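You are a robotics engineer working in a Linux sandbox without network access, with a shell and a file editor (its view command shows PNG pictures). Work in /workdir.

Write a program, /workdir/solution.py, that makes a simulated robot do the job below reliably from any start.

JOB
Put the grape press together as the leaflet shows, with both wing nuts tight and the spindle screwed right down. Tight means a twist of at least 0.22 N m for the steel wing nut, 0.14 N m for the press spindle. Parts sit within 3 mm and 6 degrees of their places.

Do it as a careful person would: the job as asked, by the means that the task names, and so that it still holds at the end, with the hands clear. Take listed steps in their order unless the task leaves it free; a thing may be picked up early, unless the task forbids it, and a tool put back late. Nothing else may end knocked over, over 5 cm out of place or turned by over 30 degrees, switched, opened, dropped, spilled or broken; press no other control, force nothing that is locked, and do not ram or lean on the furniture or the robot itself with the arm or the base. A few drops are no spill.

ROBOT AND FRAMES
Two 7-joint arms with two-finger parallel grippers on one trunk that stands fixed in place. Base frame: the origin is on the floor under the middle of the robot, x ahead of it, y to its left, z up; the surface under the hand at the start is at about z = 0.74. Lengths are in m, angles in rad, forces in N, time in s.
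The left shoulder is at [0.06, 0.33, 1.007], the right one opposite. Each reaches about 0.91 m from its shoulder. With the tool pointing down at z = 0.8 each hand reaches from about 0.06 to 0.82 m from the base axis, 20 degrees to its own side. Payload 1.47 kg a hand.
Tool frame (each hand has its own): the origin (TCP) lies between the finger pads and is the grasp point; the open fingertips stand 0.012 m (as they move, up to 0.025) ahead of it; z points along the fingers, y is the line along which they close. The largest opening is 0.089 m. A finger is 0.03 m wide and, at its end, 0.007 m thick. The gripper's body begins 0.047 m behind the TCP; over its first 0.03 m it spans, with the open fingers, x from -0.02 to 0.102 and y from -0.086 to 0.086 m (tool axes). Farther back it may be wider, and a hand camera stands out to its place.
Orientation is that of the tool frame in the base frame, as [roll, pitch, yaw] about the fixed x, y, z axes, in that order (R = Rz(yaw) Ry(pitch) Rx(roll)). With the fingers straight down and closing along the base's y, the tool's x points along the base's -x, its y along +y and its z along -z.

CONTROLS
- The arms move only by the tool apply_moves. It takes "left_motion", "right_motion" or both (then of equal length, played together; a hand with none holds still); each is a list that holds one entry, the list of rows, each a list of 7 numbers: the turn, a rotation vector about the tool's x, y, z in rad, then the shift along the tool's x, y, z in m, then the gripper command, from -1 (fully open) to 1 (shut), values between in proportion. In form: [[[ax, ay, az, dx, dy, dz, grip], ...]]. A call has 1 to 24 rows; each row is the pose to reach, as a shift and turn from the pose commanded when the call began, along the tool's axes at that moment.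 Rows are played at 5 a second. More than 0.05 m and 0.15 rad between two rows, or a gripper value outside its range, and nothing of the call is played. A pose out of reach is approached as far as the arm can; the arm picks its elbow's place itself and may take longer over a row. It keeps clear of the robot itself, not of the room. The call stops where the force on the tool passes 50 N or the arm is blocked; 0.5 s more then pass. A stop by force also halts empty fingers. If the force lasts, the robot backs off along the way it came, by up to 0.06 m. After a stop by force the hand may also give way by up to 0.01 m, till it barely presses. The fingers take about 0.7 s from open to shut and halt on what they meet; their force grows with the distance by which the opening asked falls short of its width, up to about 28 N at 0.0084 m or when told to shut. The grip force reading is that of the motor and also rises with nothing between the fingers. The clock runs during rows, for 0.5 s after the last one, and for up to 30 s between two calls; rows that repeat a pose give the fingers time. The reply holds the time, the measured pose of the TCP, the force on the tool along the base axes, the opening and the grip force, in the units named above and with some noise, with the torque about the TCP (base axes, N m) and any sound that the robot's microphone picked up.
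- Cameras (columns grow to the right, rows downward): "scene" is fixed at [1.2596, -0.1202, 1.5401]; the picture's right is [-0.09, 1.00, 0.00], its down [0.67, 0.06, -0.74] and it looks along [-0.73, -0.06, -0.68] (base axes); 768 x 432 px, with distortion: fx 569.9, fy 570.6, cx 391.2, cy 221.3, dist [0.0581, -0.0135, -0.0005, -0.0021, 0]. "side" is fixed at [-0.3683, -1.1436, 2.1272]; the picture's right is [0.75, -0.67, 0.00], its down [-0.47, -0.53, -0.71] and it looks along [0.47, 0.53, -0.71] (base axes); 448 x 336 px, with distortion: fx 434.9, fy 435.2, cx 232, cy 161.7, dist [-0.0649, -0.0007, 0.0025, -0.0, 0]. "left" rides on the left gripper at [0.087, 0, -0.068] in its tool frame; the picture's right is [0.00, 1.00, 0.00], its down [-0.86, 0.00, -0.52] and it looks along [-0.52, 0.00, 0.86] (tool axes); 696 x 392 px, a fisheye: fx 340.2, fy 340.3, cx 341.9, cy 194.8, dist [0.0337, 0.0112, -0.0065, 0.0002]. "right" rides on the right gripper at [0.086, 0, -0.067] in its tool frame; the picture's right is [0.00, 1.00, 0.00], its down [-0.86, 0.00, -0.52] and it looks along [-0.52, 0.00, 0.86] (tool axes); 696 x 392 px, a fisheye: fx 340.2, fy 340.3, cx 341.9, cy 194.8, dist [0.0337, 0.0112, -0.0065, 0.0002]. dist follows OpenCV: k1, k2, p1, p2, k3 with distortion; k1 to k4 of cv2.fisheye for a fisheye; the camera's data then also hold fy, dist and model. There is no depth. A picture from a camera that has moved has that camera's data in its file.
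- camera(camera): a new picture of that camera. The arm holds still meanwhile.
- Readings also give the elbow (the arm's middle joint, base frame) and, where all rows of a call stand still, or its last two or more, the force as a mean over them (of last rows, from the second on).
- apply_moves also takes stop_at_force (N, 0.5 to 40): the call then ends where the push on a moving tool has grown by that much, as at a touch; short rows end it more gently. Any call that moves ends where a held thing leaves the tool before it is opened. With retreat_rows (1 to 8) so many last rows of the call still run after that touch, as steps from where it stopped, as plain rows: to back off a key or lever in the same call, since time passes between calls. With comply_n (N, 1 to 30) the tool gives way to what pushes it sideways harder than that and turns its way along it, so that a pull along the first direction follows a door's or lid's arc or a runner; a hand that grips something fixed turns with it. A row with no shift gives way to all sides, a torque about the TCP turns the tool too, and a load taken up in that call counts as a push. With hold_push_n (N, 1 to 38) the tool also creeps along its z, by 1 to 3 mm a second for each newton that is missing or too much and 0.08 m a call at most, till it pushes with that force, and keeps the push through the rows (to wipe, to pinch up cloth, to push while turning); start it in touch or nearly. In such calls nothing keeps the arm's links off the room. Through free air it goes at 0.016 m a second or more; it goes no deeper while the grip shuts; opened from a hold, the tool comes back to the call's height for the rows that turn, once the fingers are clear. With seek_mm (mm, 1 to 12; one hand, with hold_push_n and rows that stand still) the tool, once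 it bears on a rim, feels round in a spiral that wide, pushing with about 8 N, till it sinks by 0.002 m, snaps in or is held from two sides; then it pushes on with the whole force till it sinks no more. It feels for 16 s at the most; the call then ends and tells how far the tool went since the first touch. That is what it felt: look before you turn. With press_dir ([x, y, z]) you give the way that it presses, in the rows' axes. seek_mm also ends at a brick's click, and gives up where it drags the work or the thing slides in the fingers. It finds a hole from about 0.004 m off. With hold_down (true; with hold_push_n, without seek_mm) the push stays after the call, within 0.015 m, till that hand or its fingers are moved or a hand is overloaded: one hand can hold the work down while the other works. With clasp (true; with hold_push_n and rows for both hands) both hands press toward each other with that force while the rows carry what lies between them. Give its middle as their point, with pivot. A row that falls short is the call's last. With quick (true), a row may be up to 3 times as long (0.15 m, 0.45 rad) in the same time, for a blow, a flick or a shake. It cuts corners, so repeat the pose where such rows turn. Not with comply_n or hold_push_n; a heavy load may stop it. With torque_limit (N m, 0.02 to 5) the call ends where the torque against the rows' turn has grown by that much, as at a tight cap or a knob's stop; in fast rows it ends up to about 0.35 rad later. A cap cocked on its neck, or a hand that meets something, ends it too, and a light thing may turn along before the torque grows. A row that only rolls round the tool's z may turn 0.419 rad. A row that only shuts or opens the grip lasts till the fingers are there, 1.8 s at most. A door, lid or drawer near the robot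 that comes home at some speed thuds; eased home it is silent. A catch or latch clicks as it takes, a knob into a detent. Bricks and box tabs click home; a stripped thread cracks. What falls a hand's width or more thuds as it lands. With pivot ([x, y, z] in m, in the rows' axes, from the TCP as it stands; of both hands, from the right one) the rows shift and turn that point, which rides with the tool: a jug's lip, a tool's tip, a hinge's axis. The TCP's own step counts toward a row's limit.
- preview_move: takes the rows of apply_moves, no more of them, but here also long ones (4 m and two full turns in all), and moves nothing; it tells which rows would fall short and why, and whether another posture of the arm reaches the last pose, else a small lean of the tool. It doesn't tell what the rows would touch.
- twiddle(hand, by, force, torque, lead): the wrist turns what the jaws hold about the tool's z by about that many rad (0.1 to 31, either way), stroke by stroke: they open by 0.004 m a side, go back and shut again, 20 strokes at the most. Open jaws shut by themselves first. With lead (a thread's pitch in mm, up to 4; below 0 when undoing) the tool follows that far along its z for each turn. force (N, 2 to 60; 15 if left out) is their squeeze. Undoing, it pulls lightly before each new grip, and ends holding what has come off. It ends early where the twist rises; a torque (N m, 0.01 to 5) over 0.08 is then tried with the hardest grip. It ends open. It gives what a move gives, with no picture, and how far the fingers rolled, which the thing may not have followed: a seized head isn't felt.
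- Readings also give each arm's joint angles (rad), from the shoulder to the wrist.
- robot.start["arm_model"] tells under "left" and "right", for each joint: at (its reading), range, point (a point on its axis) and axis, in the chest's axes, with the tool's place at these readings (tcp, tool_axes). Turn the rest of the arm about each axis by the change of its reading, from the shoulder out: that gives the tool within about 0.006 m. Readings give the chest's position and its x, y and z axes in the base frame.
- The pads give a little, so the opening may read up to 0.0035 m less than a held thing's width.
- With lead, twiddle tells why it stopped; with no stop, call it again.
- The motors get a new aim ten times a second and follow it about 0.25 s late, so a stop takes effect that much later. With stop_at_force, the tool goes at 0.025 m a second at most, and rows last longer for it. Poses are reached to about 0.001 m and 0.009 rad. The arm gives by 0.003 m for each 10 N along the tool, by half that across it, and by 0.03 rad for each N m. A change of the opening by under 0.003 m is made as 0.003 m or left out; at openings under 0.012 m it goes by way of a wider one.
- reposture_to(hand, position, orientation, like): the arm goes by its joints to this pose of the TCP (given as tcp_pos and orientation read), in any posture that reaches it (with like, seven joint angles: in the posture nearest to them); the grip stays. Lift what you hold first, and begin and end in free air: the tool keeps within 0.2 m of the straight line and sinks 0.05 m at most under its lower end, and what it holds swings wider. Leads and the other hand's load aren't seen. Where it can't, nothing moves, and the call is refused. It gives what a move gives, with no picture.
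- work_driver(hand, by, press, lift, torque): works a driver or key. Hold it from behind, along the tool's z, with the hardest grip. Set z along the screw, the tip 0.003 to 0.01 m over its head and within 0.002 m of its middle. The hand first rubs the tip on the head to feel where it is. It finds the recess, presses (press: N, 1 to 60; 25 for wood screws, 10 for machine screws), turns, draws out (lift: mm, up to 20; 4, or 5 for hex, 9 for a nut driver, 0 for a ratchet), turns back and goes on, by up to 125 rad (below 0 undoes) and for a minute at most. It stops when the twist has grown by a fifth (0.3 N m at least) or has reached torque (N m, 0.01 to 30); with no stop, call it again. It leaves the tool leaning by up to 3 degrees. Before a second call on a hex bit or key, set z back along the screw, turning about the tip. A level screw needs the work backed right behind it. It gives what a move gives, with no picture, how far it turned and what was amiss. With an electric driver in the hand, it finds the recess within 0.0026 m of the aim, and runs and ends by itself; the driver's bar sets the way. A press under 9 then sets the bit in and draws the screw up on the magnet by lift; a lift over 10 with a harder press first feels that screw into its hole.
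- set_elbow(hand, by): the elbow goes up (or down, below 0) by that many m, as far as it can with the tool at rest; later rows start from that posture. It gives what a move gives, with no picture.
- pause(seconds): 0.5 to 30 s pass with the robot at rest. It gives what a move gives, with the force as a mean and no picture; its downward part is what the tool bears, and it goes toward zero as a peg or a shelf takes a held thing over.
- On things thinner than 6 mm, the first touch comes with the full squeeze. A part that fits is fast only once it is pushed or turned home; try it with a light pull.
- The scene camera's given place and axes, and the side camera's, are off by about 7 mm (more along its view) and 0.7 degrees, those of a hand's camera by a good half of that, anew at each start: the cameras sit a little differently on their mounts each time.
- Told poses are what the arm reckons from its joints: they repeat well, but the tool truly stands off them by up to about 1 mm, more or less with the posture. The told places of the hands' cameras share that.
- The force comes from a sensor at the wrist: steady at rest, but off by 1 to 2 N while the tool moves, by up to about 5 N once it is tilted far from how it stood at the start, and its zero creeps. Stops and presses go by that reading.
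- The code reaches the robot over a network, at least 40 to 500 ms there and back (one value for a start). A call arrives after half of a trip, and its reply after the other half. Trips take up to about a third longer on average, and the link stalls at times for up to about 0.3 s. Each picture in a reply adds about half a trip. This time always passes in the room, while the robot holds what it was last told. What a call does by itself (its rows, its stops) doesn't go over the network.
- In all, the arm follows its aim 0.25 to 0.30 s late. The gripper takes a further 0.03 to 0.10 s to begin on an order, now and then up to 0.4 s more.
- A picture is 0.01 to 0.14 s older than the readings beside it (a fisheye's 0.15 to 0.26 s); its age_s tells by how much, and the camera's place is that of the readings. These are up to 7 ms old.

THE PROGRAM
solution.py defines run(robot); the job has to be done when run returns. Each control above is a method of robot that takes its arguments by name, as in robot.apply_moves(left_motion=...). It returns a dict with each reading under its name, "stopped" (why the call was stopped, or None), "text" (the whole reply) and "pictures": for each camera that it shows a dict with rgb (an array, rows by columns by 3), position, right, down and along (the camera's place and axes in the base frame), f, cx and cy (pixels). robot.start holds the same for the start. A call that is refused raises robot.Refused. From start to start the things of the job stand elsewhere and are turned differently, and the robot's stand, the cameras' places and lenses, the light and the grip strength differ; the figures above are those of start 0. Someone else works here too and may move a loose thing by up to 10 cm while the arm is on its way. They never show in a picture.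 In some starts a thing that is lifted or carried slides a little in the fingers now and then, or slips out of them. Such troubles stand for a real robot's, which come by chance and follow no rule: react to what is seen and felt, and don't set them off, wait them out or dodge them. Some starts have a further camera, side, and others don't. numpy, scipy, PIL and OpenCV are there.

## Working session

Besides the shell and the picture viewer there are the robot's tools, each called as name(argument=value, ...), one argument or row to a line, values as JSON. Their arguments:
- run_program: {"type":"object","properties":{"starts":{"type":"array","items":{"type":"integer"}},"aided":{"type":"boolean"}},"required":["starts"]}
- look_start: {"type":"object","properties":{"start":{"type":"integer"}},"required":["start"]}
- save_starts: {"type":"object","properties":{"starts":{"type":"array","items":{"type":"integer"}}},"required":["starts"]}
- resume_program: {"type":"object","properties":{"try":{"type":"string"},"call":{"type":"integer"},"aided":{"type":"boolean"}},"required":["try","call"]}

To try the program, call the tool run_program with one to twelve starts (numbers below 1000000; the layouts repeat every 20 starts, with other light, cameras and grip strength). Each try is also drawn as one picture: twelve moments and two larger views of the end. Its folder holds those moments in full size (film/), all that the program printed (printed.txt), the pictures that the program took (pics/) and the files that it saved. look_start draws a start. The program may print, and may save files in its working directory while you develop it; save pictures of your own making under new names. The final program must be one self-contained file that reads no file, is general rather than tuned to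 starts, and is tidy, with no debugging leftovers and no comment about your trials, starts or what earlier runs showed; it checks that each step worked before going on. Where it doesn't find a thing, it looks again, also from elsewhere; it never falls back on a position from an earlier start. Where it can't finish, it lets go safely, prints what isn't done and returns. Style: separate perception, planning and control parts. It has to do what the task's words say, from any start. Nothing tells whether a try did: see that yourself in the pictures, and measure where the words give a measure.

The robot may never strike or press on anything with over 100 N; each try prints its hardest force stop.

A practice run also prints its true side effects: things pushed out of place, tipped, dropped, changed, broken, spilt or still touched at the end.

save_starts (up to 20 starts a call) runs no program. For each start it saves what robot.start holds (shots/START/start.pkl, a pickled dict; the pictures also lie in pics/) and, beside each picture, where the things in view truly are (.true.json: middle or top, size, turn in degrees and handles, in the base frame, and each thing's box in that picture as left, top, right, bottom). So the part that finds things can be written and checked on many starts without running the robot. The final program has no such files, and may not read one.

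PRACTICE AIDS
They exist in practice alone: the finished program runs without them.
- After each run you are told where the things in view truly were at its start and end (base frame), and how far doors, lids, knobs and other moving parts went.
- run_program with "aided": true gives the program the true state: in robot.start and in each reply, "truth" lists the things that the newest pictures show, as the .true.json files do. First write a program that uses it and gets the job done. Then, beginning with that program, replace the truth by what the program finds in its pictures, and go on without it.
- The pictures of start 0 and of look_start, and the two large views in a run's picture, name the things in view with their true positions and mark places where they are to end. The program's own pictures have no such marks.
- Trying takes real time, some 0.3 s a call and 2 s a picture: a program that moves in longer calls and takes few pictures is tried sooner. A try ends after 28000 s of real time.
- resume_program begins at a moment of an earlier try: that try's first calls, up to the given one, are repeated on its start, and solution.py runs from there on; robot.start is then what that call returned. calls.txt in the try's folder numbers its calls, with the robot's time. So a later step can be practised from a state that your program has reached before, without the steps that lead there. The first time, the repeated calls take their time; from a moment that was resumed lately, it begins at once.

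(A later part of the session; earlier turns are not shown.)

```bash
cd /workdir; cat src/p5a_arm.py src/p5b_handling.py
```

```text
# ======================================================================================================================
# Control: moving an arm
# ======================================================================================================================

class Trouble(Exception):
    """A step did not go as planned."""


class Arm:
    """One arm with its hand and camera. aim is the commanded pose of the tool, tool the measured one."""

    def __init__(self, robot, side):
        start = robot.start
        self.robot, self.side = robot, side
        self.kinematics = Kinematics(start["arm_model"][side], pose(start["chest position"], np.array(start["chest axes"]).T))
        self.mount = Mount()
        self.asked_opening = FULL_OPENING
        self.bias, self.pairs = np.zeros(3), []
        self.note(start)
        self.aim = self.tool

    def note(self, reply):
        side = self.side
        self.reading = pose(reply[side + "_tcp_pos"], Rotation.from_euler("xyz", reply[side + "_orientation"]).as_matrix())
        self.tool = pose(self.bias) @ self.reading
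        self.joints = np.array(reply[side + "_joint angles"], float)
        self.roll = self.kinematics.roll(self.joints)
        self.opening = float(reply[side + "_width"])
        self.force = np.array(reply.get(side + "_mean force", reply[side + "_wrist_force"]), float)
        self.torque = np.array(reply[side + "_ft_torque"], float)
        self.stopped = reply["stopped"]
        self.short = any(key.startswith(side + " hand out of reach") for key in reply)
        self.reply = reply

    def play(self, poses, **options):
        """Runs the tool through the poses. Tells whether it got to the end."""
        poses, grip = list(poses), np.clip(1 - 2 * self.asked_opening / FULL_OPENING, -1, 1)
        while poses:
            rows, back = [], inverse(self.aim)
            for step in (back @ entry for entry in poses[:24]):
                rotation = rotation_vector(step)
                if rows and np.linalg.norm(rotation) > 2.9:
                    break
                rows.append([float(value) for value in (*rotation, *step[:3, 3], grip)])
            self.note(self.robot.apply_moves(**{self.side + "_motion": [rows]}, **options))
            if self.stopped or self.short:
                self.aim = self.tool
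                return False
            self.aim, poses = poses[len(rows) - 1], poses[len(rows):]
        return True

    def set_opening(self, opening):
        self.asked_opening = opening
        self.play([self.aim] * 2)

    def reposture(self, goal):
        """Goes to the pose by the joints, into the posture with the elbow up."""
        joints = self.kinematics.solve(goal)
        self.note(self.robot.reposture_to(hand=self.side, position=[float(value) for value in goal[:3, 3]], like=joints.tolist(),
                                          orientation=Rotation.from_matrix(goal[:3, :3]).as_euler("xyz").tolist()))
        self.aim = self.tool

    def look(self):
        """Takes a picture. The camera's place is the finest reading of the tool's pose, so aim is set by it."""
        picture = self.robot.camera(camera=self.side)["pictures"][self.side]
        told = told_place(picture)
        self.pairs.append((self.reading, told))
        self.aim = self.tool = told @ inverse(self.camera_on_tool())
        return View(picture, self.mount, self.tool, placed(finger_screens(self.opening), self.tool))

    def camera_on_tool(self):
        """The camera's told place in the tool's frame, set apart from the steady bias of the tool's readings."""
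        slopes = np.concatenate([np.c_[tool[:3, :3], np.eye(3)] for tool, _ in self.pairs] + [np.eye(6)[3:] * 0.5])
        offsets = np.concatenate([(camera - tool)[:3, 3] for tool, camera in self.pairs] + [np.zeros(3)])
        place, self.bias = np.linalg.lstsq(slopes, offsets, rcond=None)[0].reshape(2, 3)
        return pose(place, Rotation.from_matrix([tool[:3, :3].T @ camera[:3, :3] for tool, camera in self.pairs]).mean().as_matrix())


# ======================================================================================================================
# Control: looking, taking, carrying, setting down and screwing
# ======================================================================================================================

TOUCH = 5.0                 # the force at which a guarded move stops
CLEAR = 0.028               # how far the hand rises to come clear of a grip
STROKE_END = 1.25           # the wrist's roll at which a screwing stroke ends
ALOFT = TABLE + 0.34        # the tool's height at which the arm may go by its joints


class Hands:
    """Both arms, one at work at a time. Its load is not in the scene, and has its pose in the tool's frame."""

    def __init__(self, arms, scene):
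        self.arms, self.scene, self.planner = arms, scene, Planner(arms, scene)
        self.arm, self.load, self.grip = arms[0], None, None

    @staticmethod
    def parking(arm):
        return facing((0.4, math.copysign(0.55, arm.kinematics.shoulder[1]), ALOFT), math.pi)

    def make_ready(self):
        for arm in self.arms:
            arm.reposture(self.parking(arm))

    def park(self):
        """Takes the hand up and aside, and sets the arm into its plain posture."""
        arm = self.arm
        if arm.tool[2, 3] < ALOFT - 0.01:
            aloft = arm.kinematics.drawn_in(facing((*arm.tool[:2, 3], ALOFT), heading_of(arm.tool)))
            if not self.move(self.planner.way(arm, aloft, self.load)) and arm.tool[2, 3] < ALOFT - 0.08:
                raise Trouble("the %s arm does not come up" % arm.side)
        arm.reposture(self.parking(arm))

    def use(self, arm):
        if arm is not self.arm:
            self.park()
        self.arm = arm

    def over(self, tool, rise):
        return self.arm.kinematics.drawn_in(shift(z=rise) @ tool)

    def move(self, poses, **options):
        """Runs the tool through the poses, and notices a load that slips out. Tells whether it got to the end."""
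        through = self.arm.play(poses, **options)
        if self.load and ("left the tool" in (self.arm.stopped or "") or self.arm.opening < 0.4 * self.grip.width):
            raise Trouble("the %s slipped out of the fingers" % self.unload().kind.name)
        return through

    def travel(self, goal):
        """Goes to a pose over whatever is in the way; by way of the parking place if the arm has twisted itself."""
        arm = self.arm
        if arm.kinematics.cramped(arm.joints) or (abs(arm.joints[2]) > 1.1 and not self.load):
            note("    re-park", arm.side, arm.joints)
            self.park()
        if not self.move(self.planner.way(arm, goal, self.load) + [goal] * 2):
            raise Trouble("the %s arm did not get through" % arm.side)

    def free(self):
        """Puts down what the hand holds, and takes it up from wherever a move has left it."""
        arm = self.arm
        if self.load:
            spot = self.planner.parking_spot(arm, self.load.kind, self.grip)
            return self.let_go() if spot is None else self.set_down(spot)
        if arm.asked_opening == 0:
            arm.set_opening(max(arm.opening + 2 * GAP, 0.02))
        if arm.tool[2, 3] < TABLE + 0.25:
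            arm.play(between(arm.aim, self.over(arm.aim, CLEAR)), stop_at_force=3 * TOUCH)

    def look(self):
        view = self.arm.look()
        view.screens += placed(self.load.kind.solids, view.tool @ self.load.frame) if self.load else []
        return view

    def look_at(self, target, distance, heading, floor):
        self.travel(self.planner.viewpoint(self.arm, target, distance, heading, floor, self.load))
        return self.look()

    def look_around(self, target, arm=None):
        """Three views of a point from close by."""
        self.use(arm or self.arms[int(np.argmax(self.planner.slack(target)))])
        if not self.load:
            self.arm.asked_opening = FULL_OPENING
        ahead = self.arm.kinematics.bearing(target) + math.pi
        return [self.look_at(target, 0.24, ahead + swing, 0.12) for swing in (-2.1, 0, 2.1)]

    def sweep(self, offset):
        """Views of the whole table, from over the tallest thing on it."""
        views = []
        for arm, rows in zip(self.arms, ((0.42, 0.2, -0.02), (-0.54, -0.32, -0.1))):
            self.use(arm)
            arm.asked_opening, swing = FULL_OPENING, math.copysign(math.pi / 2, arm.kinematics.shoulder[1])
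            for index, (heading, x) in enumerate(((math.pi + swing, 0.56), (math.pi, 0.62), (math.pi - swing, 0.56))):
                views += [self.look_at(np.array([x, y, TABLE]) + offset, 0.39, heading, 0.28) for y in rows[::(-1) ** index]]
        return views

    def come_down(self, tool, slow):
        """Goes straight down to the pose, slowly for the last stretch. Gives how far above it a touch stopped the hand."""
        top = max(self.arm.aim[2, 3] - tool[2, 3] - 0.01, slow)
        rises = np.r_[np.arange(top, slow + 0.002, -0.01), np.linspace(slow, 0, 1 + math.ceil(slow / 0.0025)), 0]
        poses = [self.arm.aim] + [self.over(tool, rise) if rise > CLEAR else shift(z=rise) @ tool for rise in rises]
        self.move([step for start, end in zip(poses, poses[1:]) for step in between(start, end)], stop_at_force=TOUCH)
        return self.arm.tool[2, 3] - tool[2, 3]

    def pinch(self, tool, grip, name):
        """Comes down to a grip and shuts the fingers on it."""
        arm = self.arm
        gap = self.come_down(tool, 0.012)
        if gap < 0.003:
            if arm.stopped:
                self.move([shift(z=0.0015) @ arm.aim])
            arm.set_opening(0.0)
        note("    pinch gap %.4f width %.4f" % (gap, arm.opening), arm.force)
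        if gap >= 0.003 or not grip.least < arm.opening < grip.width + 0.003:
            self.planner.spent.append(tool)
            raise Trouble("the fingers did not get hold of the " + name)

    def grasp(self, move):
        """Looks at the thing from over it, and grips it."""
        thing, grip = move.thing, move.grip
        self.use(move.arm)
        self.arm.asked_opening = grip.opening
        self.travel(self.over(thing.frame @ move.turn @ grip.tool, HOVER))
        rating, frame = find_closely(self.scene, self.look(), thing)
        note("  take", thing.kind.name, self.arm.side, "grip", grip in thing.kind.grips and thing.kind.grips.index(grip), "cost %.1f rating %.2f" % (move.cost, rating), "moved", 1000 * (frame - thing.frame)[:3, 3], "t", self.arm.reply["time"], "j3 %.1f" % self.arm.joints[2], "call", self.arm.robot.n)
        if rating < FAINT:
            self.planner.spent.append(thing.frame @ move.turn @ grip.tool)
            raise Trouble("the %s is not where it was" % thing.kind.name)
        thing.frame = frame
        self.pinch(frame @ move.turn @ grip.tool, grip, thing.kind.name)
        self.scene.things.remove(thing)
        self.load, self.grip, thing.frame = thing, grip, inverse(grip.tool)

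    def take(self, move):
        self.grasp(move)
        self.move([self.over(self.arm.aim, CLEAR)])

    def pluck(self, move):
        """Draws a thing up out of its neighbours, gently since it may be caught there, and puts it down in the open."""
        self.grasp(move)
        start = self.arm.aim
        rise = self.planner.obstacles().lift(start @ self.load.frame, self.load.kind.bounds[None], 0.015)
        if not self.move(between(start, self.over(start, max(rise, CLEAR)), 0.01), stop_at_force=2 * TOUCH):
            self.planner.spent += [start] * 2
            self.come_down(start, 0.01)
            self.let_go()
            raise Trouble("the %s is caught" % move.thing.kind.name)
        self.set_down(move.goal)

    def unload(self):
        thing, self.load = self.load, None
        thing.frame = self.arm.tool @ thing.frame
        self.scene.things.append(thing)
        return thing

    def let_go(self):
        """Opens the fingers and draws them back: along themselves, where they grip the thing from its side."""
        arm = self.arm
        self.unload()
        arm.set_opening(self.grip.opening)
        away = [arm.aim @ shift(z=-0.04)] if self.grip.tool[2, 2] > -0.8 else [self.over(arm.aim, rise) for rise in (CLEAR / 2, HOVER)]
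        self.move(away + away[-1:])

    def hold_over(self, goal, rise):
        self.travel(self.over(goal @ inverse(self.load.frame), rise))
        return self.see_load()

    def see_load(self):
        """Sees how the load sits in the fingers. Gives the view."""
        view = self.arm.look()
        support, frame = find_in_hand(view, self.load.kind, self.load.frame)
        note("    in hand %.2f" % support, 1000 * (frame - inverse(self.grip.tool))[:3, 3], rotation_vector(frame @ self.grip.tool))
        if support > 0.4:
            self.load.frame = frame
        view.screens += placed(self.load.kind.solids, view.tool @ self.load.frame)
        return view

    def set_down(self, goal):
        """Puts the load on the table."""
        canted = goal @ self.grip.cant if goal[2, 2] > 0.9 else goal
        self.hold_over(canted, 0.03)
        gap = self.come_down(shift(z=-0.0015) @ canted @ inverse(self.load.frame), 0.008)
        note("    set down gap %.4f" % gap, self.arm.force)
        thing = self.load
        self.planner.spent.append(canted @ self.grip.tool)
        self.let_go()
        thing.frame, thing.seen_close = goal, thing.seen_close and not thing.kind.shiny

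    def insert(self, goal, seat):
        """Puts the load into its seat, feeling for the opening where it catches."""
        arm, base = self.arm, self.scene.base
        place = inverse(base.frame) @ goal
        for enough in (0.65, 0.45, 0.45):
            view = self.hold_over(base.frame @ place, seat.rise)
            frame, support = self.scene.refine([base], [view], (0.002, 0.002, 0.0003, 0, 0, 0.005))[0]
            note("    base %.2f" % support, 1000 * (frame - base.frame)[:3, 3])
            if support < enough or apart(frame, base.frame) > 0.0035:
                follow_carriers(self.scene, self.look_around(base.middle, arm), base.middle, [base])
                continue
            self.scene.move(base, shift(z=TABLE - frame[2, 3]) @ frame)
            tool = shift(z=-0.001) @ frame @ place @ inverse(self.load.frame)
            gap, seated = self.come_down(tool, seat.mouth + 0.004), max(seat.mouth / 2, 0.004)
            note("    lowered gap %.4f" % gap, arm.force)
            if seated < gap < seat.mouth + 0.005:
                self.move([arm.aim] * 2, hold_push_n=TOUCH, seek_mm=seat.seek_mm, press_dir=(-arm.aim[2, :3]).tolist())
                arm.aim, gap = arm.tool, arm.tool[2, 3] - tool[2, 3]
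                if gap > 0.002:
                    gap = self.come_down(shift(z=-gap) @ arm.tool, min(gap, seat.mouth))
                note("    sought gap %.4f" % gap, arm.force)
            if gap <= seated:
                return self.let_go()
            self.move([self.over(arm.aim, 0.01)])
        raise Trouble("the %s does not go into its place" % self.load.kind.name)

    def drag(self, drag):
        """Draws a thing along under the shut fingertips."""
        self.use(drag.arm)
        arm, start = self.arm, drag.start
        arm.asked_opening = 0.0
        self.travel(self.over(start, HOVER))
        self.planner.spent.append(start)
        gap = self.come_down(shift(z=-0.004) @ start, 0.012)
        note("  drag", drag.thing.kind.name, drag.way, "gap %.4f" % gap, arm.force)
        if arm.stopped and gap < 0.01:
            self.move(between(arm.aim, pose(drag.way) @ arm.aim, 0.005), hold_push_n=0.8 * TOUCH, press_dir=(-arm.aim[2, :3]).tolist())
            arm.aim, drag.thing.frame = arm.tool, pose(drag.way) @ drag.thing.frame
        self.move([self.over(arm.aim, rise) for rise in (0.003, CLEAR)])

    def wind_back(self, seat):
        """Readies the arm that is to screw the seat's part. Gives the tool's pose for its first stroke."""
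        arm, tool = self.planner.winding(seat.thing.frame, seat.thread.grip)
        if tool is None:
            raise Trouble("no arm reaches the " + seat.kind.name)
        self.use(arm)
        arm.asked_opening = seat.thread.grip.opening
        return tool

    def screw(self, seat, tool):
        """Turns the seat's part down its thread, half a turn at a time, till it is tight or should long have been."""
        arm, thread = self.arm, seat.thread
        if self.come_down(tool, 0.012) > 0.004:
            raise Trouble("the fingers do not get down to the " + seat.kind.name)
        for _ in range(6 + math.ceil(2 * thread.travel / thread.pitch)):
            force, torque = arm.force, arm.torque
            arm.set_opening(0.0)
            self.check_hold(seat)
            if not seat.started:
                tool = self.start_thread(seat, tool)
            angle = max(STROKE_END - arm.roll, 0.5)
            rows = math.ceil(angle / (0.4 if seat.height > 2 * thread.pitch else 0.14))
            pressed = tool @ shift(z=thread.pitch * angle / (2 * math.pi) + 0.0003)
            through = not seat.tight and self.move([pressed @ turn(Z, angle * row / rows) for row in range(rows + 1)], torque_limit=0.1)
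            note("    stroke h %.4f w %.4f" % (seat.height, arm.opening), arm.force - force, arm.torque - torque, "j7 %.2f" % arm.roll, through)
            seat.tight = not through and self.tighten(thread.twist, torque)
            rolled = wrap(rotation_vector(inverse(tool) @ arm.aim)[2] - angle / 2) + angle / 2
            sink = min(thread.pitch * rolled / (2 * math.pi), seat.height)
            seat.height -= sink
            side = np.clip(0.00007 * (arm.force - force) * (1, 1, 0), -0.001, 0.001) if through and angle > 2 else np.zeros(3)
            arm.set_opening(thread.opening)
            if seat.tight:
                return
            back = math.pi if arm.roll - math.pi > -2.2 else 0.0
            tool = pose(side - Z * sink) @ tool @ turn(Z, rolled - back)
            self.move(arm.aim @ turn(Z, -back * row / 8) for row in range(1, 9))
            arm.asked_opening = thread.grip.opening
            self.move([tool] * 2)
        seat.started = False

    def check_hold(self, seat):
        if abs(self.arm.opening - seat.thread.grip.width) > 0.003:
            raise Trouble("the fingers have no hold of the " + seat.kind.name)

    def start_thread(self, seat, tool):
        """Lifts a part that has slid past the start of its thread, and lowers it gently till it bears. Gives the tool's pose there."""
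        self.move(between(tool, shift(z=seat.thread.travel + 0.006) @ tool, 0.001), stop_at_force=0.6 * TOUCH)
        gap = self.come_down(tool, max(self.arm.tool[2, 3] - tool[2, 3], 0.001))
        note("    start thread gap %.4f" % gap, self.arm.force)
        self.check_hold(seat)
        seat.started, seat.height = True, np.clip(gap, 0, seat.thread.travel)
        return shift(z=gap) @ tool

    def tighten(self, twist, zero):
        """Turns on in small steps till the twist is reached, or the wrist has to wind back. Tells which."""
        arm = self.arm
        self.move([arm.aim] * 2)
        while True:
            lack = twist - float((zero - arm.torque) @ arm.aim[:3, 2])
            note("      twist %.2f j7 %.2f w %.4f" % (twist - lack, arm.roll, arm.opening))
            if lack <= 0 or arm.roll > STROKE_END + 0.9:
                return lack <= 0
            if not self.move([arm.aim @ turn(Z, np.clip(lack / 2, 0.03, 0.1))] * 3):
                raise Trouble("the wrist does not turn on")
```

```bash
cd /workdir; cat src/p6_job.py src/p4a_kinematics.py; cat devtail.py fault.py
```

```text
# ======================================================================================================================
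# The job
# ======================================================================================================================

ATTEMPTS = 30               # moves and recoveries that one part may take
SWEEP_OFFSETS = np.array([(0, 0, 0), (0.1, 0.1, 0), (-0.1, -0.1, 0)])


class Job:
    """Finds the parts and fits them, step by step."""

    def __init__(self, robot):
        self.scene, self.steps, self.refused = Scene(), leaflet_steps(), robot.Refused
        self.hands = Hands([Arm(robot, side) for side in ("left", "right")], self.scene)
        self.planner = self.hands.planner
        self.thing, self.offsets = None, itertools.cycle(SWEEP_OFFSETS)

    def survey(self):
        """Finds all things, looking again from elsewhere for those that do not show, and sets the cameras' mounts."""
        scene, hands, views, missing = self.scene, self.hands, [], INVENTORY
        hands.make_ready()
        for offset in SWEEP_OFFSETS:
            views += hands.sweep(offset)
            if scene.of(BASE) or find_base(scene, views):
                missing = take_stock(scene, views, missing)
            if not missing:
                break
        if not scene.of(BASE):
            raise Trouble("the base is not to be seen")
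        for arm in hands.arms[::-1]:
            views += hands.look_around(scene.base.frame[:3, 3] + Z * POCKET_MOUTH, arm)
        calibrate_each(scene, views)
        note("base", scene.base.frame[:3, 3], "%.4f" % yaw_of(scene.base.frame), [arm.mount.error for arm in hands.arms], "t", hands.arm.reply["time"])

    def assemble(self):
        for step in self.steps:
            while not all(seat.done for seat in step):
                self.fill(self.planner.hardest([seat for seat in step if not seat.done]))

    def fill(self, seat):
        """Works on a seat till its part sits there, and is tight if it has a thread."""
        troubled = False
        for _ in range(ATTEMPTS):
            try:
                if troubled:
                    troubled = self.recover(seat)
                elif seat.thing:
                    self.screw(seat)
                else:
                    self.advance(seat)
            except (Trouble, self.refused) as trouble:
                note("TROUBLE", trouble, "call", self.hands.arm.robot.n)
                print("Trouble:", trouble)
                troubled = True
            if not troubled: snapshot(self)
            if seat.done:
                return
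        raise Trouble("the %s could not be fitted" % seat.kind.name)

    def advance(self, seat):
        """Makes the next move that brings a part to the seat."""
        hands, things = self.hands, self.scene.loose(seat.kind)
        if not things:
            return self.search(seat)
        move = self.planner.next_move(things, seat)
        doubtful = [thing for thing in ([move.thing] if move else things) if not thing.seen_close and (seat.thread or not move)]
        if doubtful:
            self.thing = doubtful[0]
            return self.locate(seat)
        if not move:
            return self.loosen(seat, things)
        self.thing = move.thing
        hands.take(move)
        if not move.final:
            return hands.set_down(move.goal)
        seat.started = seat.tight = False
        hands.insert(move.goal, seat)
        self.check_seated(seat)

    def loosen(self, seat, things):
        """Brings one of some parts into the open, where none of the usual grips can take them to the seat."""
        self.thing = things[0]
        if not self.planner.arrivals(things, seat):
            raise Trouble("no hand gets to the place of the " + seat.kind.name)
        for plan, action in ((self.planner.pluck, self.hands.pluck), (self.planner.drag, self.hands.drag)):
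            move = plan(things)
            if move:
                self.thing = move.thing
                action(move)
                return self.locate(seat)
        self.planner.spent.clear()
        raise Trouble("no grip reaches the " + seat.kind.name)

    def check_seated(self, seat):
        if not self.see_seated(seat, [self.hands.look()], LIKELY):
            raise Trouble("the %s is not seen in its place" % seat.kind.name)

    def see_seated(self, seat, views, enough):
        """Enters the part as fitted if the views show it in the seat, or on its thread. Tells whether they do."""
        thing, place, thread = self.thing, self.scene.base.frame @ seat.place, seat.thread
        highest = thread.travel + 0.003 if thread else seat.drop + seat.mouth + 0.005
        rating, frame = Finder(self.scene.without(thing), views).on_axis(seat.kind, place, -0.002, highest, bool(thread))
        offset = inverse(place) @ frame
        note("    seated? %.2f" % rating, 1000 * offset[:3, 3], rotation_vector(offset))
        thing.fitted = rating > enough and seat.holds(offset, highest if thread else 0.0)
        if thing.fitted and thread:
            if not seat.thing:
                seat.reckon(offset[2, 3])
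            thing.frame = place @ shift(z=seat.height) @ turn(Z, yaw_of(offset))
            seat.done = seat.tight and (seat.height < 0.003 or seat.holds(offset))
        elif thing.fitted:
            thing.frame, seat.done = place, True
        seat.thing = thing if thing.fitted else None
        return thing.fitted

    def screw(self, seat):
        """Screws down the part that stands on the seat's thread, and sees that it is down."""
        hands, self.thing = self.hands, seat.thing
        for _ in range(3):
            before = seat.thing.frame
            hands.travel(hands.over(hands.wind_back(seat), HOVER))
            self.check_seated(seat)
            if seat.kind.distance(before, seat.thing.frame) < 0.003:
                break
        hands.screw(seat, hands.wind_back(seat))
        hands.move([hands.over(hands.arm.aim, rise) for rise in (CLEAR, HOVER, HOVER, HOVER)])
        self.check_seated(seat)
        if not seat.done:
            raise Trouble("the %s is not yet down and tight" % seat.kind.name)

    def recover(self, seat):
        """Frees the hand, and finds the part that it worked on anew."""
        self.hands.free()
        if self.thing and self.thing.kind is seat.kind and not (self.thing.fitted and self.thing is not seat.thing):
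            self.locate(seat)

    def locate(self, seat, again=True):
        """Finds the part at hand from close by; if it is not near where it was, it is lost and will be searched for."""
        scene, thing, place = self.scene, self.thing, self.scene.base.frame @ seat.place
        at_seat = apart(pose(thing.middle), place) < 0.05 + seat.kind.radius
        target = np.r_[thing.middle[:2], place[2, 3] if at_seat else TABLE + 0.02]
        views = self.hands.look_around(target)
        scene.things.remove(thing)
        follow_carriers(scene, views, target, scene.of(BASE) + scene.of(RACK))
        rating, frame = find_near(scene, views, thing)
        note("  located", thing.kind.name, "%.2f" % rating, frame[:3, 3], "up", frame[2, :3], "was", thing.frame[:3, 3], "t", self.hands.arm.reply["time"])
        scene.things.append(thing)
        thing.frame, thing.fitted, thing.seen_close, seat.thing = frame, False, True, None
        if at_seat and self.see_seated(seat, views, max(rating - 0.08, LIKELY)):
            return
        if again and FAINT < rating < SURE and apart(pose(thing.middle), pose(target)) > 0.07:
            self.locate(seat, False)
        elif rating < LIKELY:
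            scene.things.remove(thing)
            self.thing = None

    def search(self, seat):
        """Looks over the whole table for a part that is lost, from elsewhere each time."""
        self.thing = None
        if take_stock(self.scene, self.hands.sweep(next(self.offsets)), [seat.kind]):
            raise Trouble("the %s is not to be seen" % seat.kind.name)
        self.thing = self.scene.things[-1]
        self.locate(seat)

    def finish(self):
        """Puts down what is held, takes the hands away and tells what is not done."""
        hands = self.hands
        for action in (hands.free, hands.park):
            try:
                action()
            except (Trouble, self.refused) as trouble:
                print("Trouble:", trouble)
        left = [seat.kind.name for step in self.steps for seat in step if not seat.done]
        print("Not done: " + ", ".join("%d x %s" % (left.count(name), name) for name in dict.fromkeys(left)) if left
              else "The press is put together.")


def run(robot):
    robot = Logged(robot)
    job = Job(robot)
    try:
        restore(job) if STATE else job.survey()
        snapshot(job)
        job.assemble()
    except (Trouble, robot.Refused) as trouble:
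        print("Giving up:", trouble)
    job.finish()


# ======================================================================================================================
# Planning: what the arms reach
# ======================================================================================================================

def facing(position, heading, lean=0.0):
    """A tool pose with the fingers down and the camera looking along heading; lean swings the fingers that way."""
    return pose(position, turned(Z * heading) @ turned(-Y * lean) @ np.diag([-1.0, 1.0, -1.0]))


def heading_of(tool):
    return math.atan2(-tool[0, 1], tool[1, 1])


class Kinematics:
    """An arm's joints, from the model that the robot gives."""

    def __init__(self, model, chest):
        self.at = np.array(model["at"], float)
        self.range = np.array(model["range"], float)
        self.points = carry(chest, model["point"])
        self.axes = unit(np.array(model["axis"], float) @ chest[:3, :3].T)
        self.tool = chest @ pose(model["tcp"], np.array(model["tool_axes"], float).T)
        self.shoulder = self.points[0]
        self.sense = float(np.sign(self.axes[0, 2]))
        self.length = float(np.sum(np.linalg.norm(np.diff(self.points[[1, 3, 5]], axis=0), axis=1)))
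        wrist = carry(inverse(self.tool), self.points[5])
        self.hand_length, self.wrist_offset = -wrist[2], math.hypot(wrist[0], wrist[1])

    def slack(self, tool):
        """How far the arm is from being stretched out at this pose."""
        shoulder = carry(inverse(tool), self.shoulder)
        return self.length - math.hypot(math.hypot(shoulder[0], shoulder[1]) - self.wrist_offset, shoulder[2] + self.hand_length)

    def forward(self, joints):
        """The tool's pose, and each joint's point and axis."""
        frame, points, axes = np.eye(4), np.zeros((7, 3)), np.zeros((7, 3))
        for index, rotation in enumerate(Rotation.from_rotvec(self.axes * (joints - self.at)[:, None]).as_matrix()):
            point = self.points[index]
            points[index], axes[index] = carry(frame, point), frame[:3, :3] @ self.axes[index]
            frame = frame @ pose(point - rotation @ point, rotation)
        return frame @ self.tool, points, axes

    def solve(self, tool):
        """Joint angles that reach the pose with the elbow up, or None."""
        out = tool[:3, 3] - 0.25 * tool[:3, 2] - self.shoulder
        joints = np.array([self.sense * math.atan2(out[1], out[0]), 0.1, 0, 1.7, 0, 1.4, 0])
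        start = self.forward(joints)[0]
        joints[6] = self.sense * wrap(heading_of(start) - heading_of(tool))
        free = [0, 1, 3, 4, 5, 6]
        for _ in range(25):
            frame, points, axes = self.forward(joints)
            miss = np.r_[tool[:3, 3] - frame[:3, 3], 0.3 * rotation_vector(tool[:3, :3] @ frame[:3, :3].T)]
            if np.linalg.norm(miss) < 3e-4:
                joints[6] = wrap(joints[6])
                return joints
            slopes = np.c_[np.cross(axes, frame[:3, 3] - points), 0.3 * axes][free].T
            step = slopes.T @ np.linalg.solve(slopes @ slopes.T + 1e-4 * np.eye(6), miss)
            joints[free] += step * min(1.0, 0.6 / np.abs(step).max())
        return None

    def roll(self, joints):
        """How far the last joint is turned about the tool's z."""
        return self.sense * joints[6]

    def cramped(self, joints):
        return min(np.min(joints - self.range[:, 0]), np.min(self.range[:, 1] - joints)) < 0.2

    def drawn_in(self, tool, bend=0.0):
        """The pose, drawn toward the shoulder as far as the arm needs."""
        way = turned(Z * bend) @ unit((self.shoulder - tool[:3, 3]) * (1, 1, 0))
        for _ in range(12):
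            lack = 0.008 - self.slack(tool)
            if lack < 0.001:
                break
            tool = pose(way * lack) @ tool
        return tool

    def bearing(self, point):
        return math.atan2(point[1] - self.shoulder[1], point[0] - self.shoulder[0])

    def swing(self, start, goal):
        """Poses from start to goal, in half rows, turning whichever way round the wrist allows."""
        states = []
        for frame in (start, goal):
            tilt = unit(np.cross(-Z, frame[:3, 2])) * math.acos(np.clip(-frame[2, 2], -1, 1))
            bearing = self.bearing(frame[:3, 3] - self.hand_length * frame[:3, 2])
            heading = bearing + math.pi + wrap(heading_of(turned(-tilt) @ frame[:3, :3]) - bearing - math.pi)
            states.append(np.r_[frame[:3, 3], tilt, heading])
        change = states[1] - states[0]
        rows = max(1, math.ceil(max(np.linalg.norm(change[:3]) / 0.04, np.linalg.norm(change[3:]) / 0.135)))
        return [pose(state[:3], turned(state[3:6])) @ facing((0, 0, 0), state[6]) for state in np.linspace(*states, 2 * rows + 1)]


# ---- dev only ----
import pickle as _pickle, time as _time, base64 as _b64, zlib as _zlib
np.set_printoptions(precision=3, suppress=True, linewidth=160)
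STATE = None
_log = open('notes.txt', 'w')
def note(*w): print(*w, file=_log); _log.flush()
class Logged:
    def __init__(s, robot):
        s.r = robot; s.Refused = robot.Refused; s.start = dict(robot.start); s.f = open('log.pkl', 'wb'); s.n = 0; s.t0 = _time.time()
        if STATE:
            s.n = STATE['call']
            for k, v in STATE['start'].items(): s.start.setdefault(k, v)
        s.dump('start', {}, s.start)
    def dump(s, name, kw, rep):
        rep = dict(rep)
        rep['pictures'] = {c: {k: v for k, v in p.items() if k != 'rgb'} for c, p in rep.get('pictures', {}).items()}
        rep['real'] = _time.time() - s.t0; rep['call'] = s.n
        _pickle.dump((name, kw, rep), s.f); s.f.flush()
    def __getattr__(s, name):
        def call(**kw):
            s.n += 1
            try: rep = getattr(s.r, name)(**kw)
            except s.Refused as e:
                s.dump(name, kw, {'refused': str(e)}); note('REFUSED', name, e); raise
            s.dump(name, kw, rep)
            odd = {k: v for k, v in rep.items() if k not in s.start and not any(w in k for w in ('joints allow', 'mean force', 'stops so far', 'taken', 'truth', 'every row', 'stopped in'))}
            if odd or rep.get('stopped'): note('  [%d] %s %s %s' % (s.n, name, (rep.get('stopped') or '')[:70], odd or ''))
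            return rep
        return call
_KINDS = {k.name: k for k in list(globals().values()) if isinstance(k, Kind)}
_states = open('states.pkl', 'wb')
def _plain(x):
    if isinstance(x, np.ndarray): return ('nd', x.tolist())
    if isinstance(x, (list, tuple)): return [_plain(v) for v in x]
    if isinstance(x, dict): return {k: _plain(v) for k, v in x.items()}
    return x.item() if isinstance(x, np.generic) else x
def _unplain(x):
    if isinstance(x, tuple): return np.array(x[1])
    if isinstance(x, list): return [_unplain(v) for v in x]
    if isinstance(x, dict): return {k: _unplain(v) for k, v in x.items()}
    return x
def snapshot(job):
    h = job.hands; r = h.arms[0].robot; T = h.scene.things
    _pickle.dump(_plain(dict(call=r.n, start={k: v for k, v in r.start.items() if k != 'pictures' and k != 'truth'}, ground=h.scene.ground,
        things=[(t.kind.name, t.frame, t.fitted) for t in T], close=[t.seen_close for t in T], busy=h.arm.side, failures=h.planner.spent,
        seats=[[T.index(s.thing) if s.thing in T else -1, s.tight, s.done, s.height, s.started] for st in job.steps for s in st],
        arms=[dict(error=a.mount.error, pairs=a.pairs, bias=a.bias, asked=a.asked_opening, aim=a.aim) for a in h.arms])), _states); _states.flush()
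def restore(job):
    h = job.hands; S = _unplain(STATE); h.scene.things = []; h.scene.ground = S['ground'].astype(np.float32); h.planner.spent = S['failures']
    for (n, f, done), c in zip(S['things'], S['close']): t = Thing(_KINDS[n], f); t.fitted = done; t.seen_close = c; h.scene.things.append(t)
    for s, (i, s.tight, s.done, s.height, s.started) in zip([s for st in job.steps for s in st], S['seats']): s.thing = h.scene.things[i] if i >= 0 else None
    for a, d in zip(h.arms, S['arms']):
        a.mount.error, a.pairs, a.bias, a.asked_opening, a.aim = d['error'], d['pairs'], d['bias'], d['asked'], d['aim']; a.tool = pose(a.bias) @ a.reading
        if a.side == S['busy']: h.arm = a
    for a in h.arms:
        if np.linalg.norm((a.aim - a.tool)[:3, 3]) > 0.004: print('DIVERGED', a.side, (a.aim - a.tool)[:3, 3]); a.aim = a.tool
import atexit as _atexit, resource as _res
_finish = Job.finish
def _finish_noted(self):
    _finish(self); u = _res.getrusage(_res.RUSAGE_SELF); note('END cpu %.0f s, rss %.0f MB' % (u.ru_utime + u.ru_stime, u.ru_maxrss / 1024))
Job.finish = _finish_noted
# dev only: the fingers open by chance, to practise the recoveries
_rng = np.random.default_rng()
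CHANCE = {'plate': .5, 'stave': .12, 'hoop': .45, 'collar': .33, 'yoke': .45, 'wing nut': .2, 'spindle': .25}
ATTEMPTS = 14
_take, _move, _travel = Hands.take, Hands.move, Hands.travel
def _drop(self, poses):
    self.doom = None; arm = self.arm; self.dropped[self.load.kind.name] = self.dropped.get(self.load.kind.name, 0) + 1
    arm.asked_opening = self.grip.width + 0.012; arm.play(poses)
    note('DROP', self.load.kind.name, 'at', (arm.tool @ self.load.frame)[:3, 3], 'call', arm.robot.n)
    arm.set_opening(0.0)
    raise Trouble("the %s slipped out of the fingers" % self.unload().kind.name)
def take(self, move):
    self.dropped = getattr(self, 'dropped', {}); self.doom = None; name = move.thing.kind.name
    _take(self, move)
    if _rng.random() < CHANCE[name] and self.dropped.get(name, 0) < 2:
        if _rng.random() < 0.35: _drop(self, [self.arm.aim] * 2)
        self.doom = _rng.random()
def move(self, poses, **options):
    poses = list(poses)
    if self.load and getattr(self, 'doom', None) is not None and len(poses) > 3:
        k = int(self.doom * (len(poses) - 3))
        if k and not _move(self, poses[:k]): return False
        _drop(self, poses[k:k + 2])
    return _move(self, poses, **options)
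Hands.take, Hands.move = take, move
def assemble(self):
    for step in self.steps:
        for _ in step:
            seat = self.planner.hardest([seat for seat in step if not seat.done])
            try: self.fill(seat)
            except Trouble as trouble:
                note('GAVE UP', trouble, 'call', self.hands.arm.robot.n); print('GAVE UP', trouble)
                if seat.kind in (YOKE,): return
                seat.done = True; self.hands.free()
                if self.thing in self.scene.things: self.thing.fitted = True
Job.assemble = assemble
```

```bash
cd /workdir; cat t44.py; echo ------; cat t45.py; echo ------; cat t48.py; echo -----; cat t57.py; echo ----; cat dry.py | head -80
```

```text
"offline plan for the spindle, all layouts"
from t23 import *
def scene_of(n):
    if n<12:
        sc=loadscene(n)
        for r in sc.of(FULL_RACK): r.kind=RACK; sc.things+=[Thing(STAVE,r.frame@s) for s in SLOTS]
    else:
        S=states(f'runs/02{5 if n<16 else 6}_start{n}')[0]; sc=Scene([Thing(KINDS[k],f) for k,f,d in S['things']])
        if n==15: sc.of(SPINDLE)[0].frame=[Thing(KINDS[k],f) for k,f,d in [s for s in states('runs/025_start15') if s['call']<609][-1]['things'] if k=='spindle'][0].frame
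    sc.note_ground(); return sc
def fit_all(sc,upto):
    for step in leaflet_steps():
        for seat in step:
            if seat.kind is upto: return seat
            t=sc.loose(seat.kind)[0]; t.frame=sc.base.frame@seat.place; t.fitted=True
def chain(P,sc,seat,n=6):
    w=''
    for i in range(n):
        m=P.next_move(sc.loose(seat.kind),seat)
        if m is None:
            t0=time.time(); m=P.pluck(sc.loose(seat.kind))
            if m:
                k=seat.kind; u=m.goal[2,:3]; j=np.argmax(k.ups()@u); lack=math.acos(min(k.ups()[j]@u,1))
                w+='pluck%s(%.1f w%.0f lack%.1f %.0fs)>'%(m.arm.side[0],m.cost,1000*m.grip.width,lack,time.time()-t0)
                R=Rotation.align_vectors([Z],[m.goal[:3,:3]@k.ups()[j]])[0].as_matrix()@m.goal[:3,:3]
                if lack>1.45: return w+'STUCK'
                m.thing.frame=shift(*carry(m.goal,k.middle)[:2])@resting(k,R); continue
            t0=time.time(); sh=P.drag(sc.loose(seat.kind))
            if sh is None: return w+'NONE'
            w+='drag%s%s(%.0f %.0fs)>'%(sh.arm.side[0],(100*sh.way[:2]).round(),sh.cost,time.time()-t0); sh.thing.frame=pose(sh.way)@sh.thing.frame; continue
        w+='%s%s(%.0f)'%(m.arm.side[0],seat.kind.grips.index(m.grip),m.cost)+('' if m.final else '>'); m.thing.frame=m.goal
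        if m.final: return w
    return w+'LOOP'
if __name__=='__main__':
  for n in range(20):
    sc=scene_of(n); seat=fit_all(sc,SPINDLE); P=Planner(arms_of(n if os.path.exists(f'shots/{n}') else 0),sc); t=sc.of(SPINDLE)[0]; t0=time.time()
    print(n,t.middle.round(3),'up',t.frame[2,:3].round(2),'axis %.0f'%np.degrees(math.atan2(t.frame[1,2],t.frame[0,2])),chain(P,sc,seat),'%.0fs'%(time.time()-t0),flush=True)
------
"offline plans from random rests"
from t44 import *
rng=np.random.default_rng(0)
R=lambda *ts: __import__('functools').reduce(np.matmul,ts)[:3,:3]
POSES={'stave':[turn(X,math.pi/2),turn(X,math.pi/2)@turn(Z,math.pi/2),UPRIGHT],'collar':[turn(X,math.pi/2)@turn(Z,.13),turn(X,math.pi)],
 'wing nut':[r for r in NUT.rests]+[turn(X,math.pi)],'spindle':[turn(X,math.pi/2),turn(X,math.pi)],'plate':[UPRIGHT,PLATE.rests[1]],'hoop':[UPRIGHT,turn(X,math.pi),turn(X,math.pi/2)],'yoke':[UPRIGHT,turn(X,math.pi/2),turn(X,math.pi)]}
def trial(kind,rest):
    n=int(rng.integers(20)); sc=scene_of(n); seat=fit_all(sc,kind); P=Planner(arms_of(n if os.path.exists(f'shots/{n}') else 0),sc)
    L=sc.loose(kind); t=L[rng.integers(len(L))]
    for o in L:
        if o is not t and (kind is not STAVE or rng.random()<.5): sc.things.remove(o)
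    while True:
        s=rng.uniform(0,1)**2; p=(t.middle*(1-s)+sc.base.middle*s)[:2]+rng.normal(0,.04,2); f=shift(*p)@resting(kind,R(turn(Z,rng.uniform(0,7)),rest))
        if Obstacles([x for x in sc.things if x is not t]).room(f,kind.bounds[None],.01)>.001 and apart(f,sc.base.frame)>.09: break
    t.frame=f
    for o in sc.loose(kind):
        if o is not t: o.fitted=True
    return n,sc,seat,P,t
if __name__=='__main__':
 for name in sys.argv[2:] or POSES:
  name,_,only=name.partition(':'); kind=KINDS[name]
  for i,rest in enumerate(POSES[name]):
    if only and str(i) not in only: continue
    out=[]; t0=time.time()
    for k in range(int(sys.argv[1])):
        n,sc,seat,P,t=trial(kind,rest); f=t.frame; w=chain(P,sc,seat,5)
        if 'NONE' in w or 'LOOP' in w or 'STUCK' in w:
            w+='[n%d at %s az %.0f room %.0f takes %d]'%(n,carry(f,kind.middle)[:2].round(2),np.degrees(math.atan2(f[1,2],f[0,2])),1000*P.obstacles(t).room(f,kind.bounds[None],.1),len(P.takes(Thing(kind,f))))
            pickle.dump((n,[(x.kind.name,f if x is t else x.frame,x.fitted) for x in sc.things]),open(f'v/none_{name[:3]}{i}_{k}.pkl','wb'))
        out.append(w)
    print(name,i,'%.0fs'%(time.time()-t0),' | '.join(out),flush=True)
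------
"planner at a state of a run"
from t44 import *
def planner_at(run,call):
    st=[s for s in states(run) if s['call']<=call][-1]; print('state at',st['call'])
    sc=Scene(); sc.ground=st['ground'].astype(np.float32)
    for n,f,d in st['things']: t=Thing(KINDS[n],f); t.fitted=d; sc.things.append(t)
    start=readlog(run)[0][2]; arms=[]
    for side in ('left','right'):
        a=A(); a.side=side; a.kinematics=Kinematics(start['arm_model'][side],pose(start['chest position'],np.array(start['chest axes']).T)); arms.append(a)
    P=Planner(arms,sc); P.spent=list(st['failures'])
    seats=[s for step in leaflet_steps() for s in step]
    todo=[s for s,x in zip(seats,st['seats']) if not x[2]]
    return sc,P,P.hardest([s for s in todo if s.kind is todo[0].kind])
def why(P,arm,tool,grip,ob):
    b=grip.boxes; j=arm.kinematics.solve(tool)
    return 'tz %.2f low %.4f body %.3f slack %.3f fingers %.4f hand %.4f j %s fore %s'%(tool[2,2],lowest(tool,b),lowest(tool,b[8:]),min(arm.kinematics.slack(shift(z=r)@tool) for r in (0,.03)),ob.room(tool,b[[0,1,4,5]],.008),ob.room(tool,b[[2,3,6,7,*range(8,len(b))]],.02),None if j is None else j.round(2),None if j is None else round(ob.forearm_room(arm.kinematics.forward(j)[1]),3))
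if __name__=='__main__':
    run,call=sys.argv[1].split(':'); sc,P,seat=planner_at('runs/'+run,int(call)); t=sc.loose(seat.kind)[0]; ob=P.obstacles(t)
    print(seat.kind.name,t.frame.round(3))
    print({(a.side[0],t.kind.grips.index(g)):round(float(c),1) for (a,g),(c,l) in P.takes(t.kind,t.frame,ob).items()})
    for gi in map(int,sys.argv[2:]):
        g=t.kind.grips[gi]
        for a in P.arms:
            for like in t.kind.sides(t.frame):
                tool=t.frame@like@g.tool
                if tool[2,2]<-.3: print(gi,a.side,why(P,a,tool,g,ob),'self %.4f'%Obstacles([t]).room(tool,g.boxes,.01))
    print(chain(P,sc,seat))
-----
from t45 import *
def load(f):
    n,T=pickle.load(open(f,'rb')); sc=scene_of(n); sc.things=[]
    for k,fr,d in T: t=Thing(KINDS[k],fr); t.fitted=d; sc.things.append(t)
    return sc,Planner(arms_of(n if os.path.exists(f'shots/{n}') else 0),sc)
def top(sc,t,tool=None,boxes=None,k=2200):
    im=Image.new('RGB',(440,440),'white'); d=ImageDraw.Draw(im); c=t.middle
    P=lambda p:(220-(p[1]-c[1])*k,220-(p[0]-c[0])*k)
    for x in sc.things:
        for p in carry(x.frame,x.kind.skin): d.point(P(p),fill='red' if x is t else (0,0,int(min(255,(p[2]-TABLE)*2500))))
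    if tool is not None:
        for b in boxes[[0,4]]:
            q=carry(tool,[(b[i][0],b[j][1],b[1][2]) for i,j in ((0,0),(0,1),(1,1),(1,0),(0,0))]); d.line([P(p) for p in q],fill='green')
    return im
if __name__=='__main__':
  ims=[]
  for f in ('sta0_8','sta0_9','sta0_0'):
    sc,P=load(f'v/none_{f}.pkl'); t=sc.loose(STAVE)[0]; m=P.pluck([t])
    if m: print(m.grip.tool,m.grip.width); ims.append(top(sc,t,t.frame@m.grip.tool,m.grip.boxes))
    else: ims.append(top(sc,t)); print(P.ways_out(t,P.obstacles(t))[:3],t.middle,P.slack(t.middle))
  sheet(ims,3)
----
"""dry run of the dev build with mocked perception"""
import sys,os,pickle,numpy as np,time
sys.path.insert(0,'/workdir'); os.makedirs('/tmp/dry%s'%sys.argv[1],exist_ok=True); os.chdir('/tmp/dry%s'%sys.argv[1])
import solution as S, fake
n=int(sys.argv[1]); job=None
class F(fake.Fake):
    strokes=0
    def apply_moves(s,**kw):
        r=super().apply_moves(**kw); h=[h for h in('left','right') if h+'_motion' in kw][0]; rows=np.array(kw[h+'_motion'][0])
        T=S.pose(r[h+'_tcp_pos'],S.Rotation.from_euler('xyz',r[h+'_orientation']).as_matrix()); k=[a for a in job.hands.arms if a.side==h][0].kinematics
        j=k.solve(T)
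        if j is None: print('UNREACHABLE',T[:3,3])
        else: r[h+'_joint angles']=s.st[h+'_joint angles']=j.tolist()
        if rows[-1,6]>.999 and s.want: r[h+'_width']=s.st[h+'_width']=s.want
        if 'torque_limit' in kw:
            s.strokes+=1
            if s.strokes%10==0: r['stopped']='torque'; s.tw=0.1
        elif getattr(s,'tw',0) and rows[-1,6]>.999: s.tw+=.04; r[h+'_ft_torque']=[0,0,s.tw]
        else: s.tw=0
        return r
f=F(n); f.want=0
def survey(self):
    global job; job=self; self.hands.make_ready()
    for k,fr in pickle.load(open(f'/workdir/v/scene{n}.pkl','rb')):
        k=S._KINDS[k]
        self.scene.things+=[S.Thing(S.RACK,fr)]+[S.Thing(S.STAVE,fr@s) for s in S.SLOTS] if k is S.FULL_RACK else [S.Thing(k,fr)]
    self.scene.note_ground()
    for arm in self.hands.arms[::-1]: self.hands.look_around(self.scene.base.frame[:3,3]+S.Z*.05,arm)
S.Job.survey=survey
S.Finder.__init__=lambda s,*a:None
S.Finder.polish=lambda s,k,fr,*a:(.9,fr)
S.Finder.on_axis=lambda s,k,fr,*a:(.9,fr@S.shift(z=.008 if a[2] and not any(x.tight and not x.done for st in job.steps for x in st) else 0))
S.find_closely=lambda s,v,t:(.9,t.frame)
S.find_in_hand=lambda v,k,h:(.9,h)
S.follow_carriers=lambda *a:None
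S.find_near=lambda sc,v,t:(.9,t.frame)
S.Scene.refine=lambda s,T,*a:[(t.frame,.9) for t in T]
p=S.Hands.pinch
def pinch(s,tool,grip,name): f.want=grip.width; p(s,tool,grip,name)
S.Hands.pinch=pinch
q=S.Hands.screw
def screw(s,seat,tool): f.want=seat.thread.grip.width; return q(s,seat,tool)
S.Hands.screw=screw
t=time.time(); S.run(f); print('sim',f.st['time'],'cpu',time.time()-t)
```

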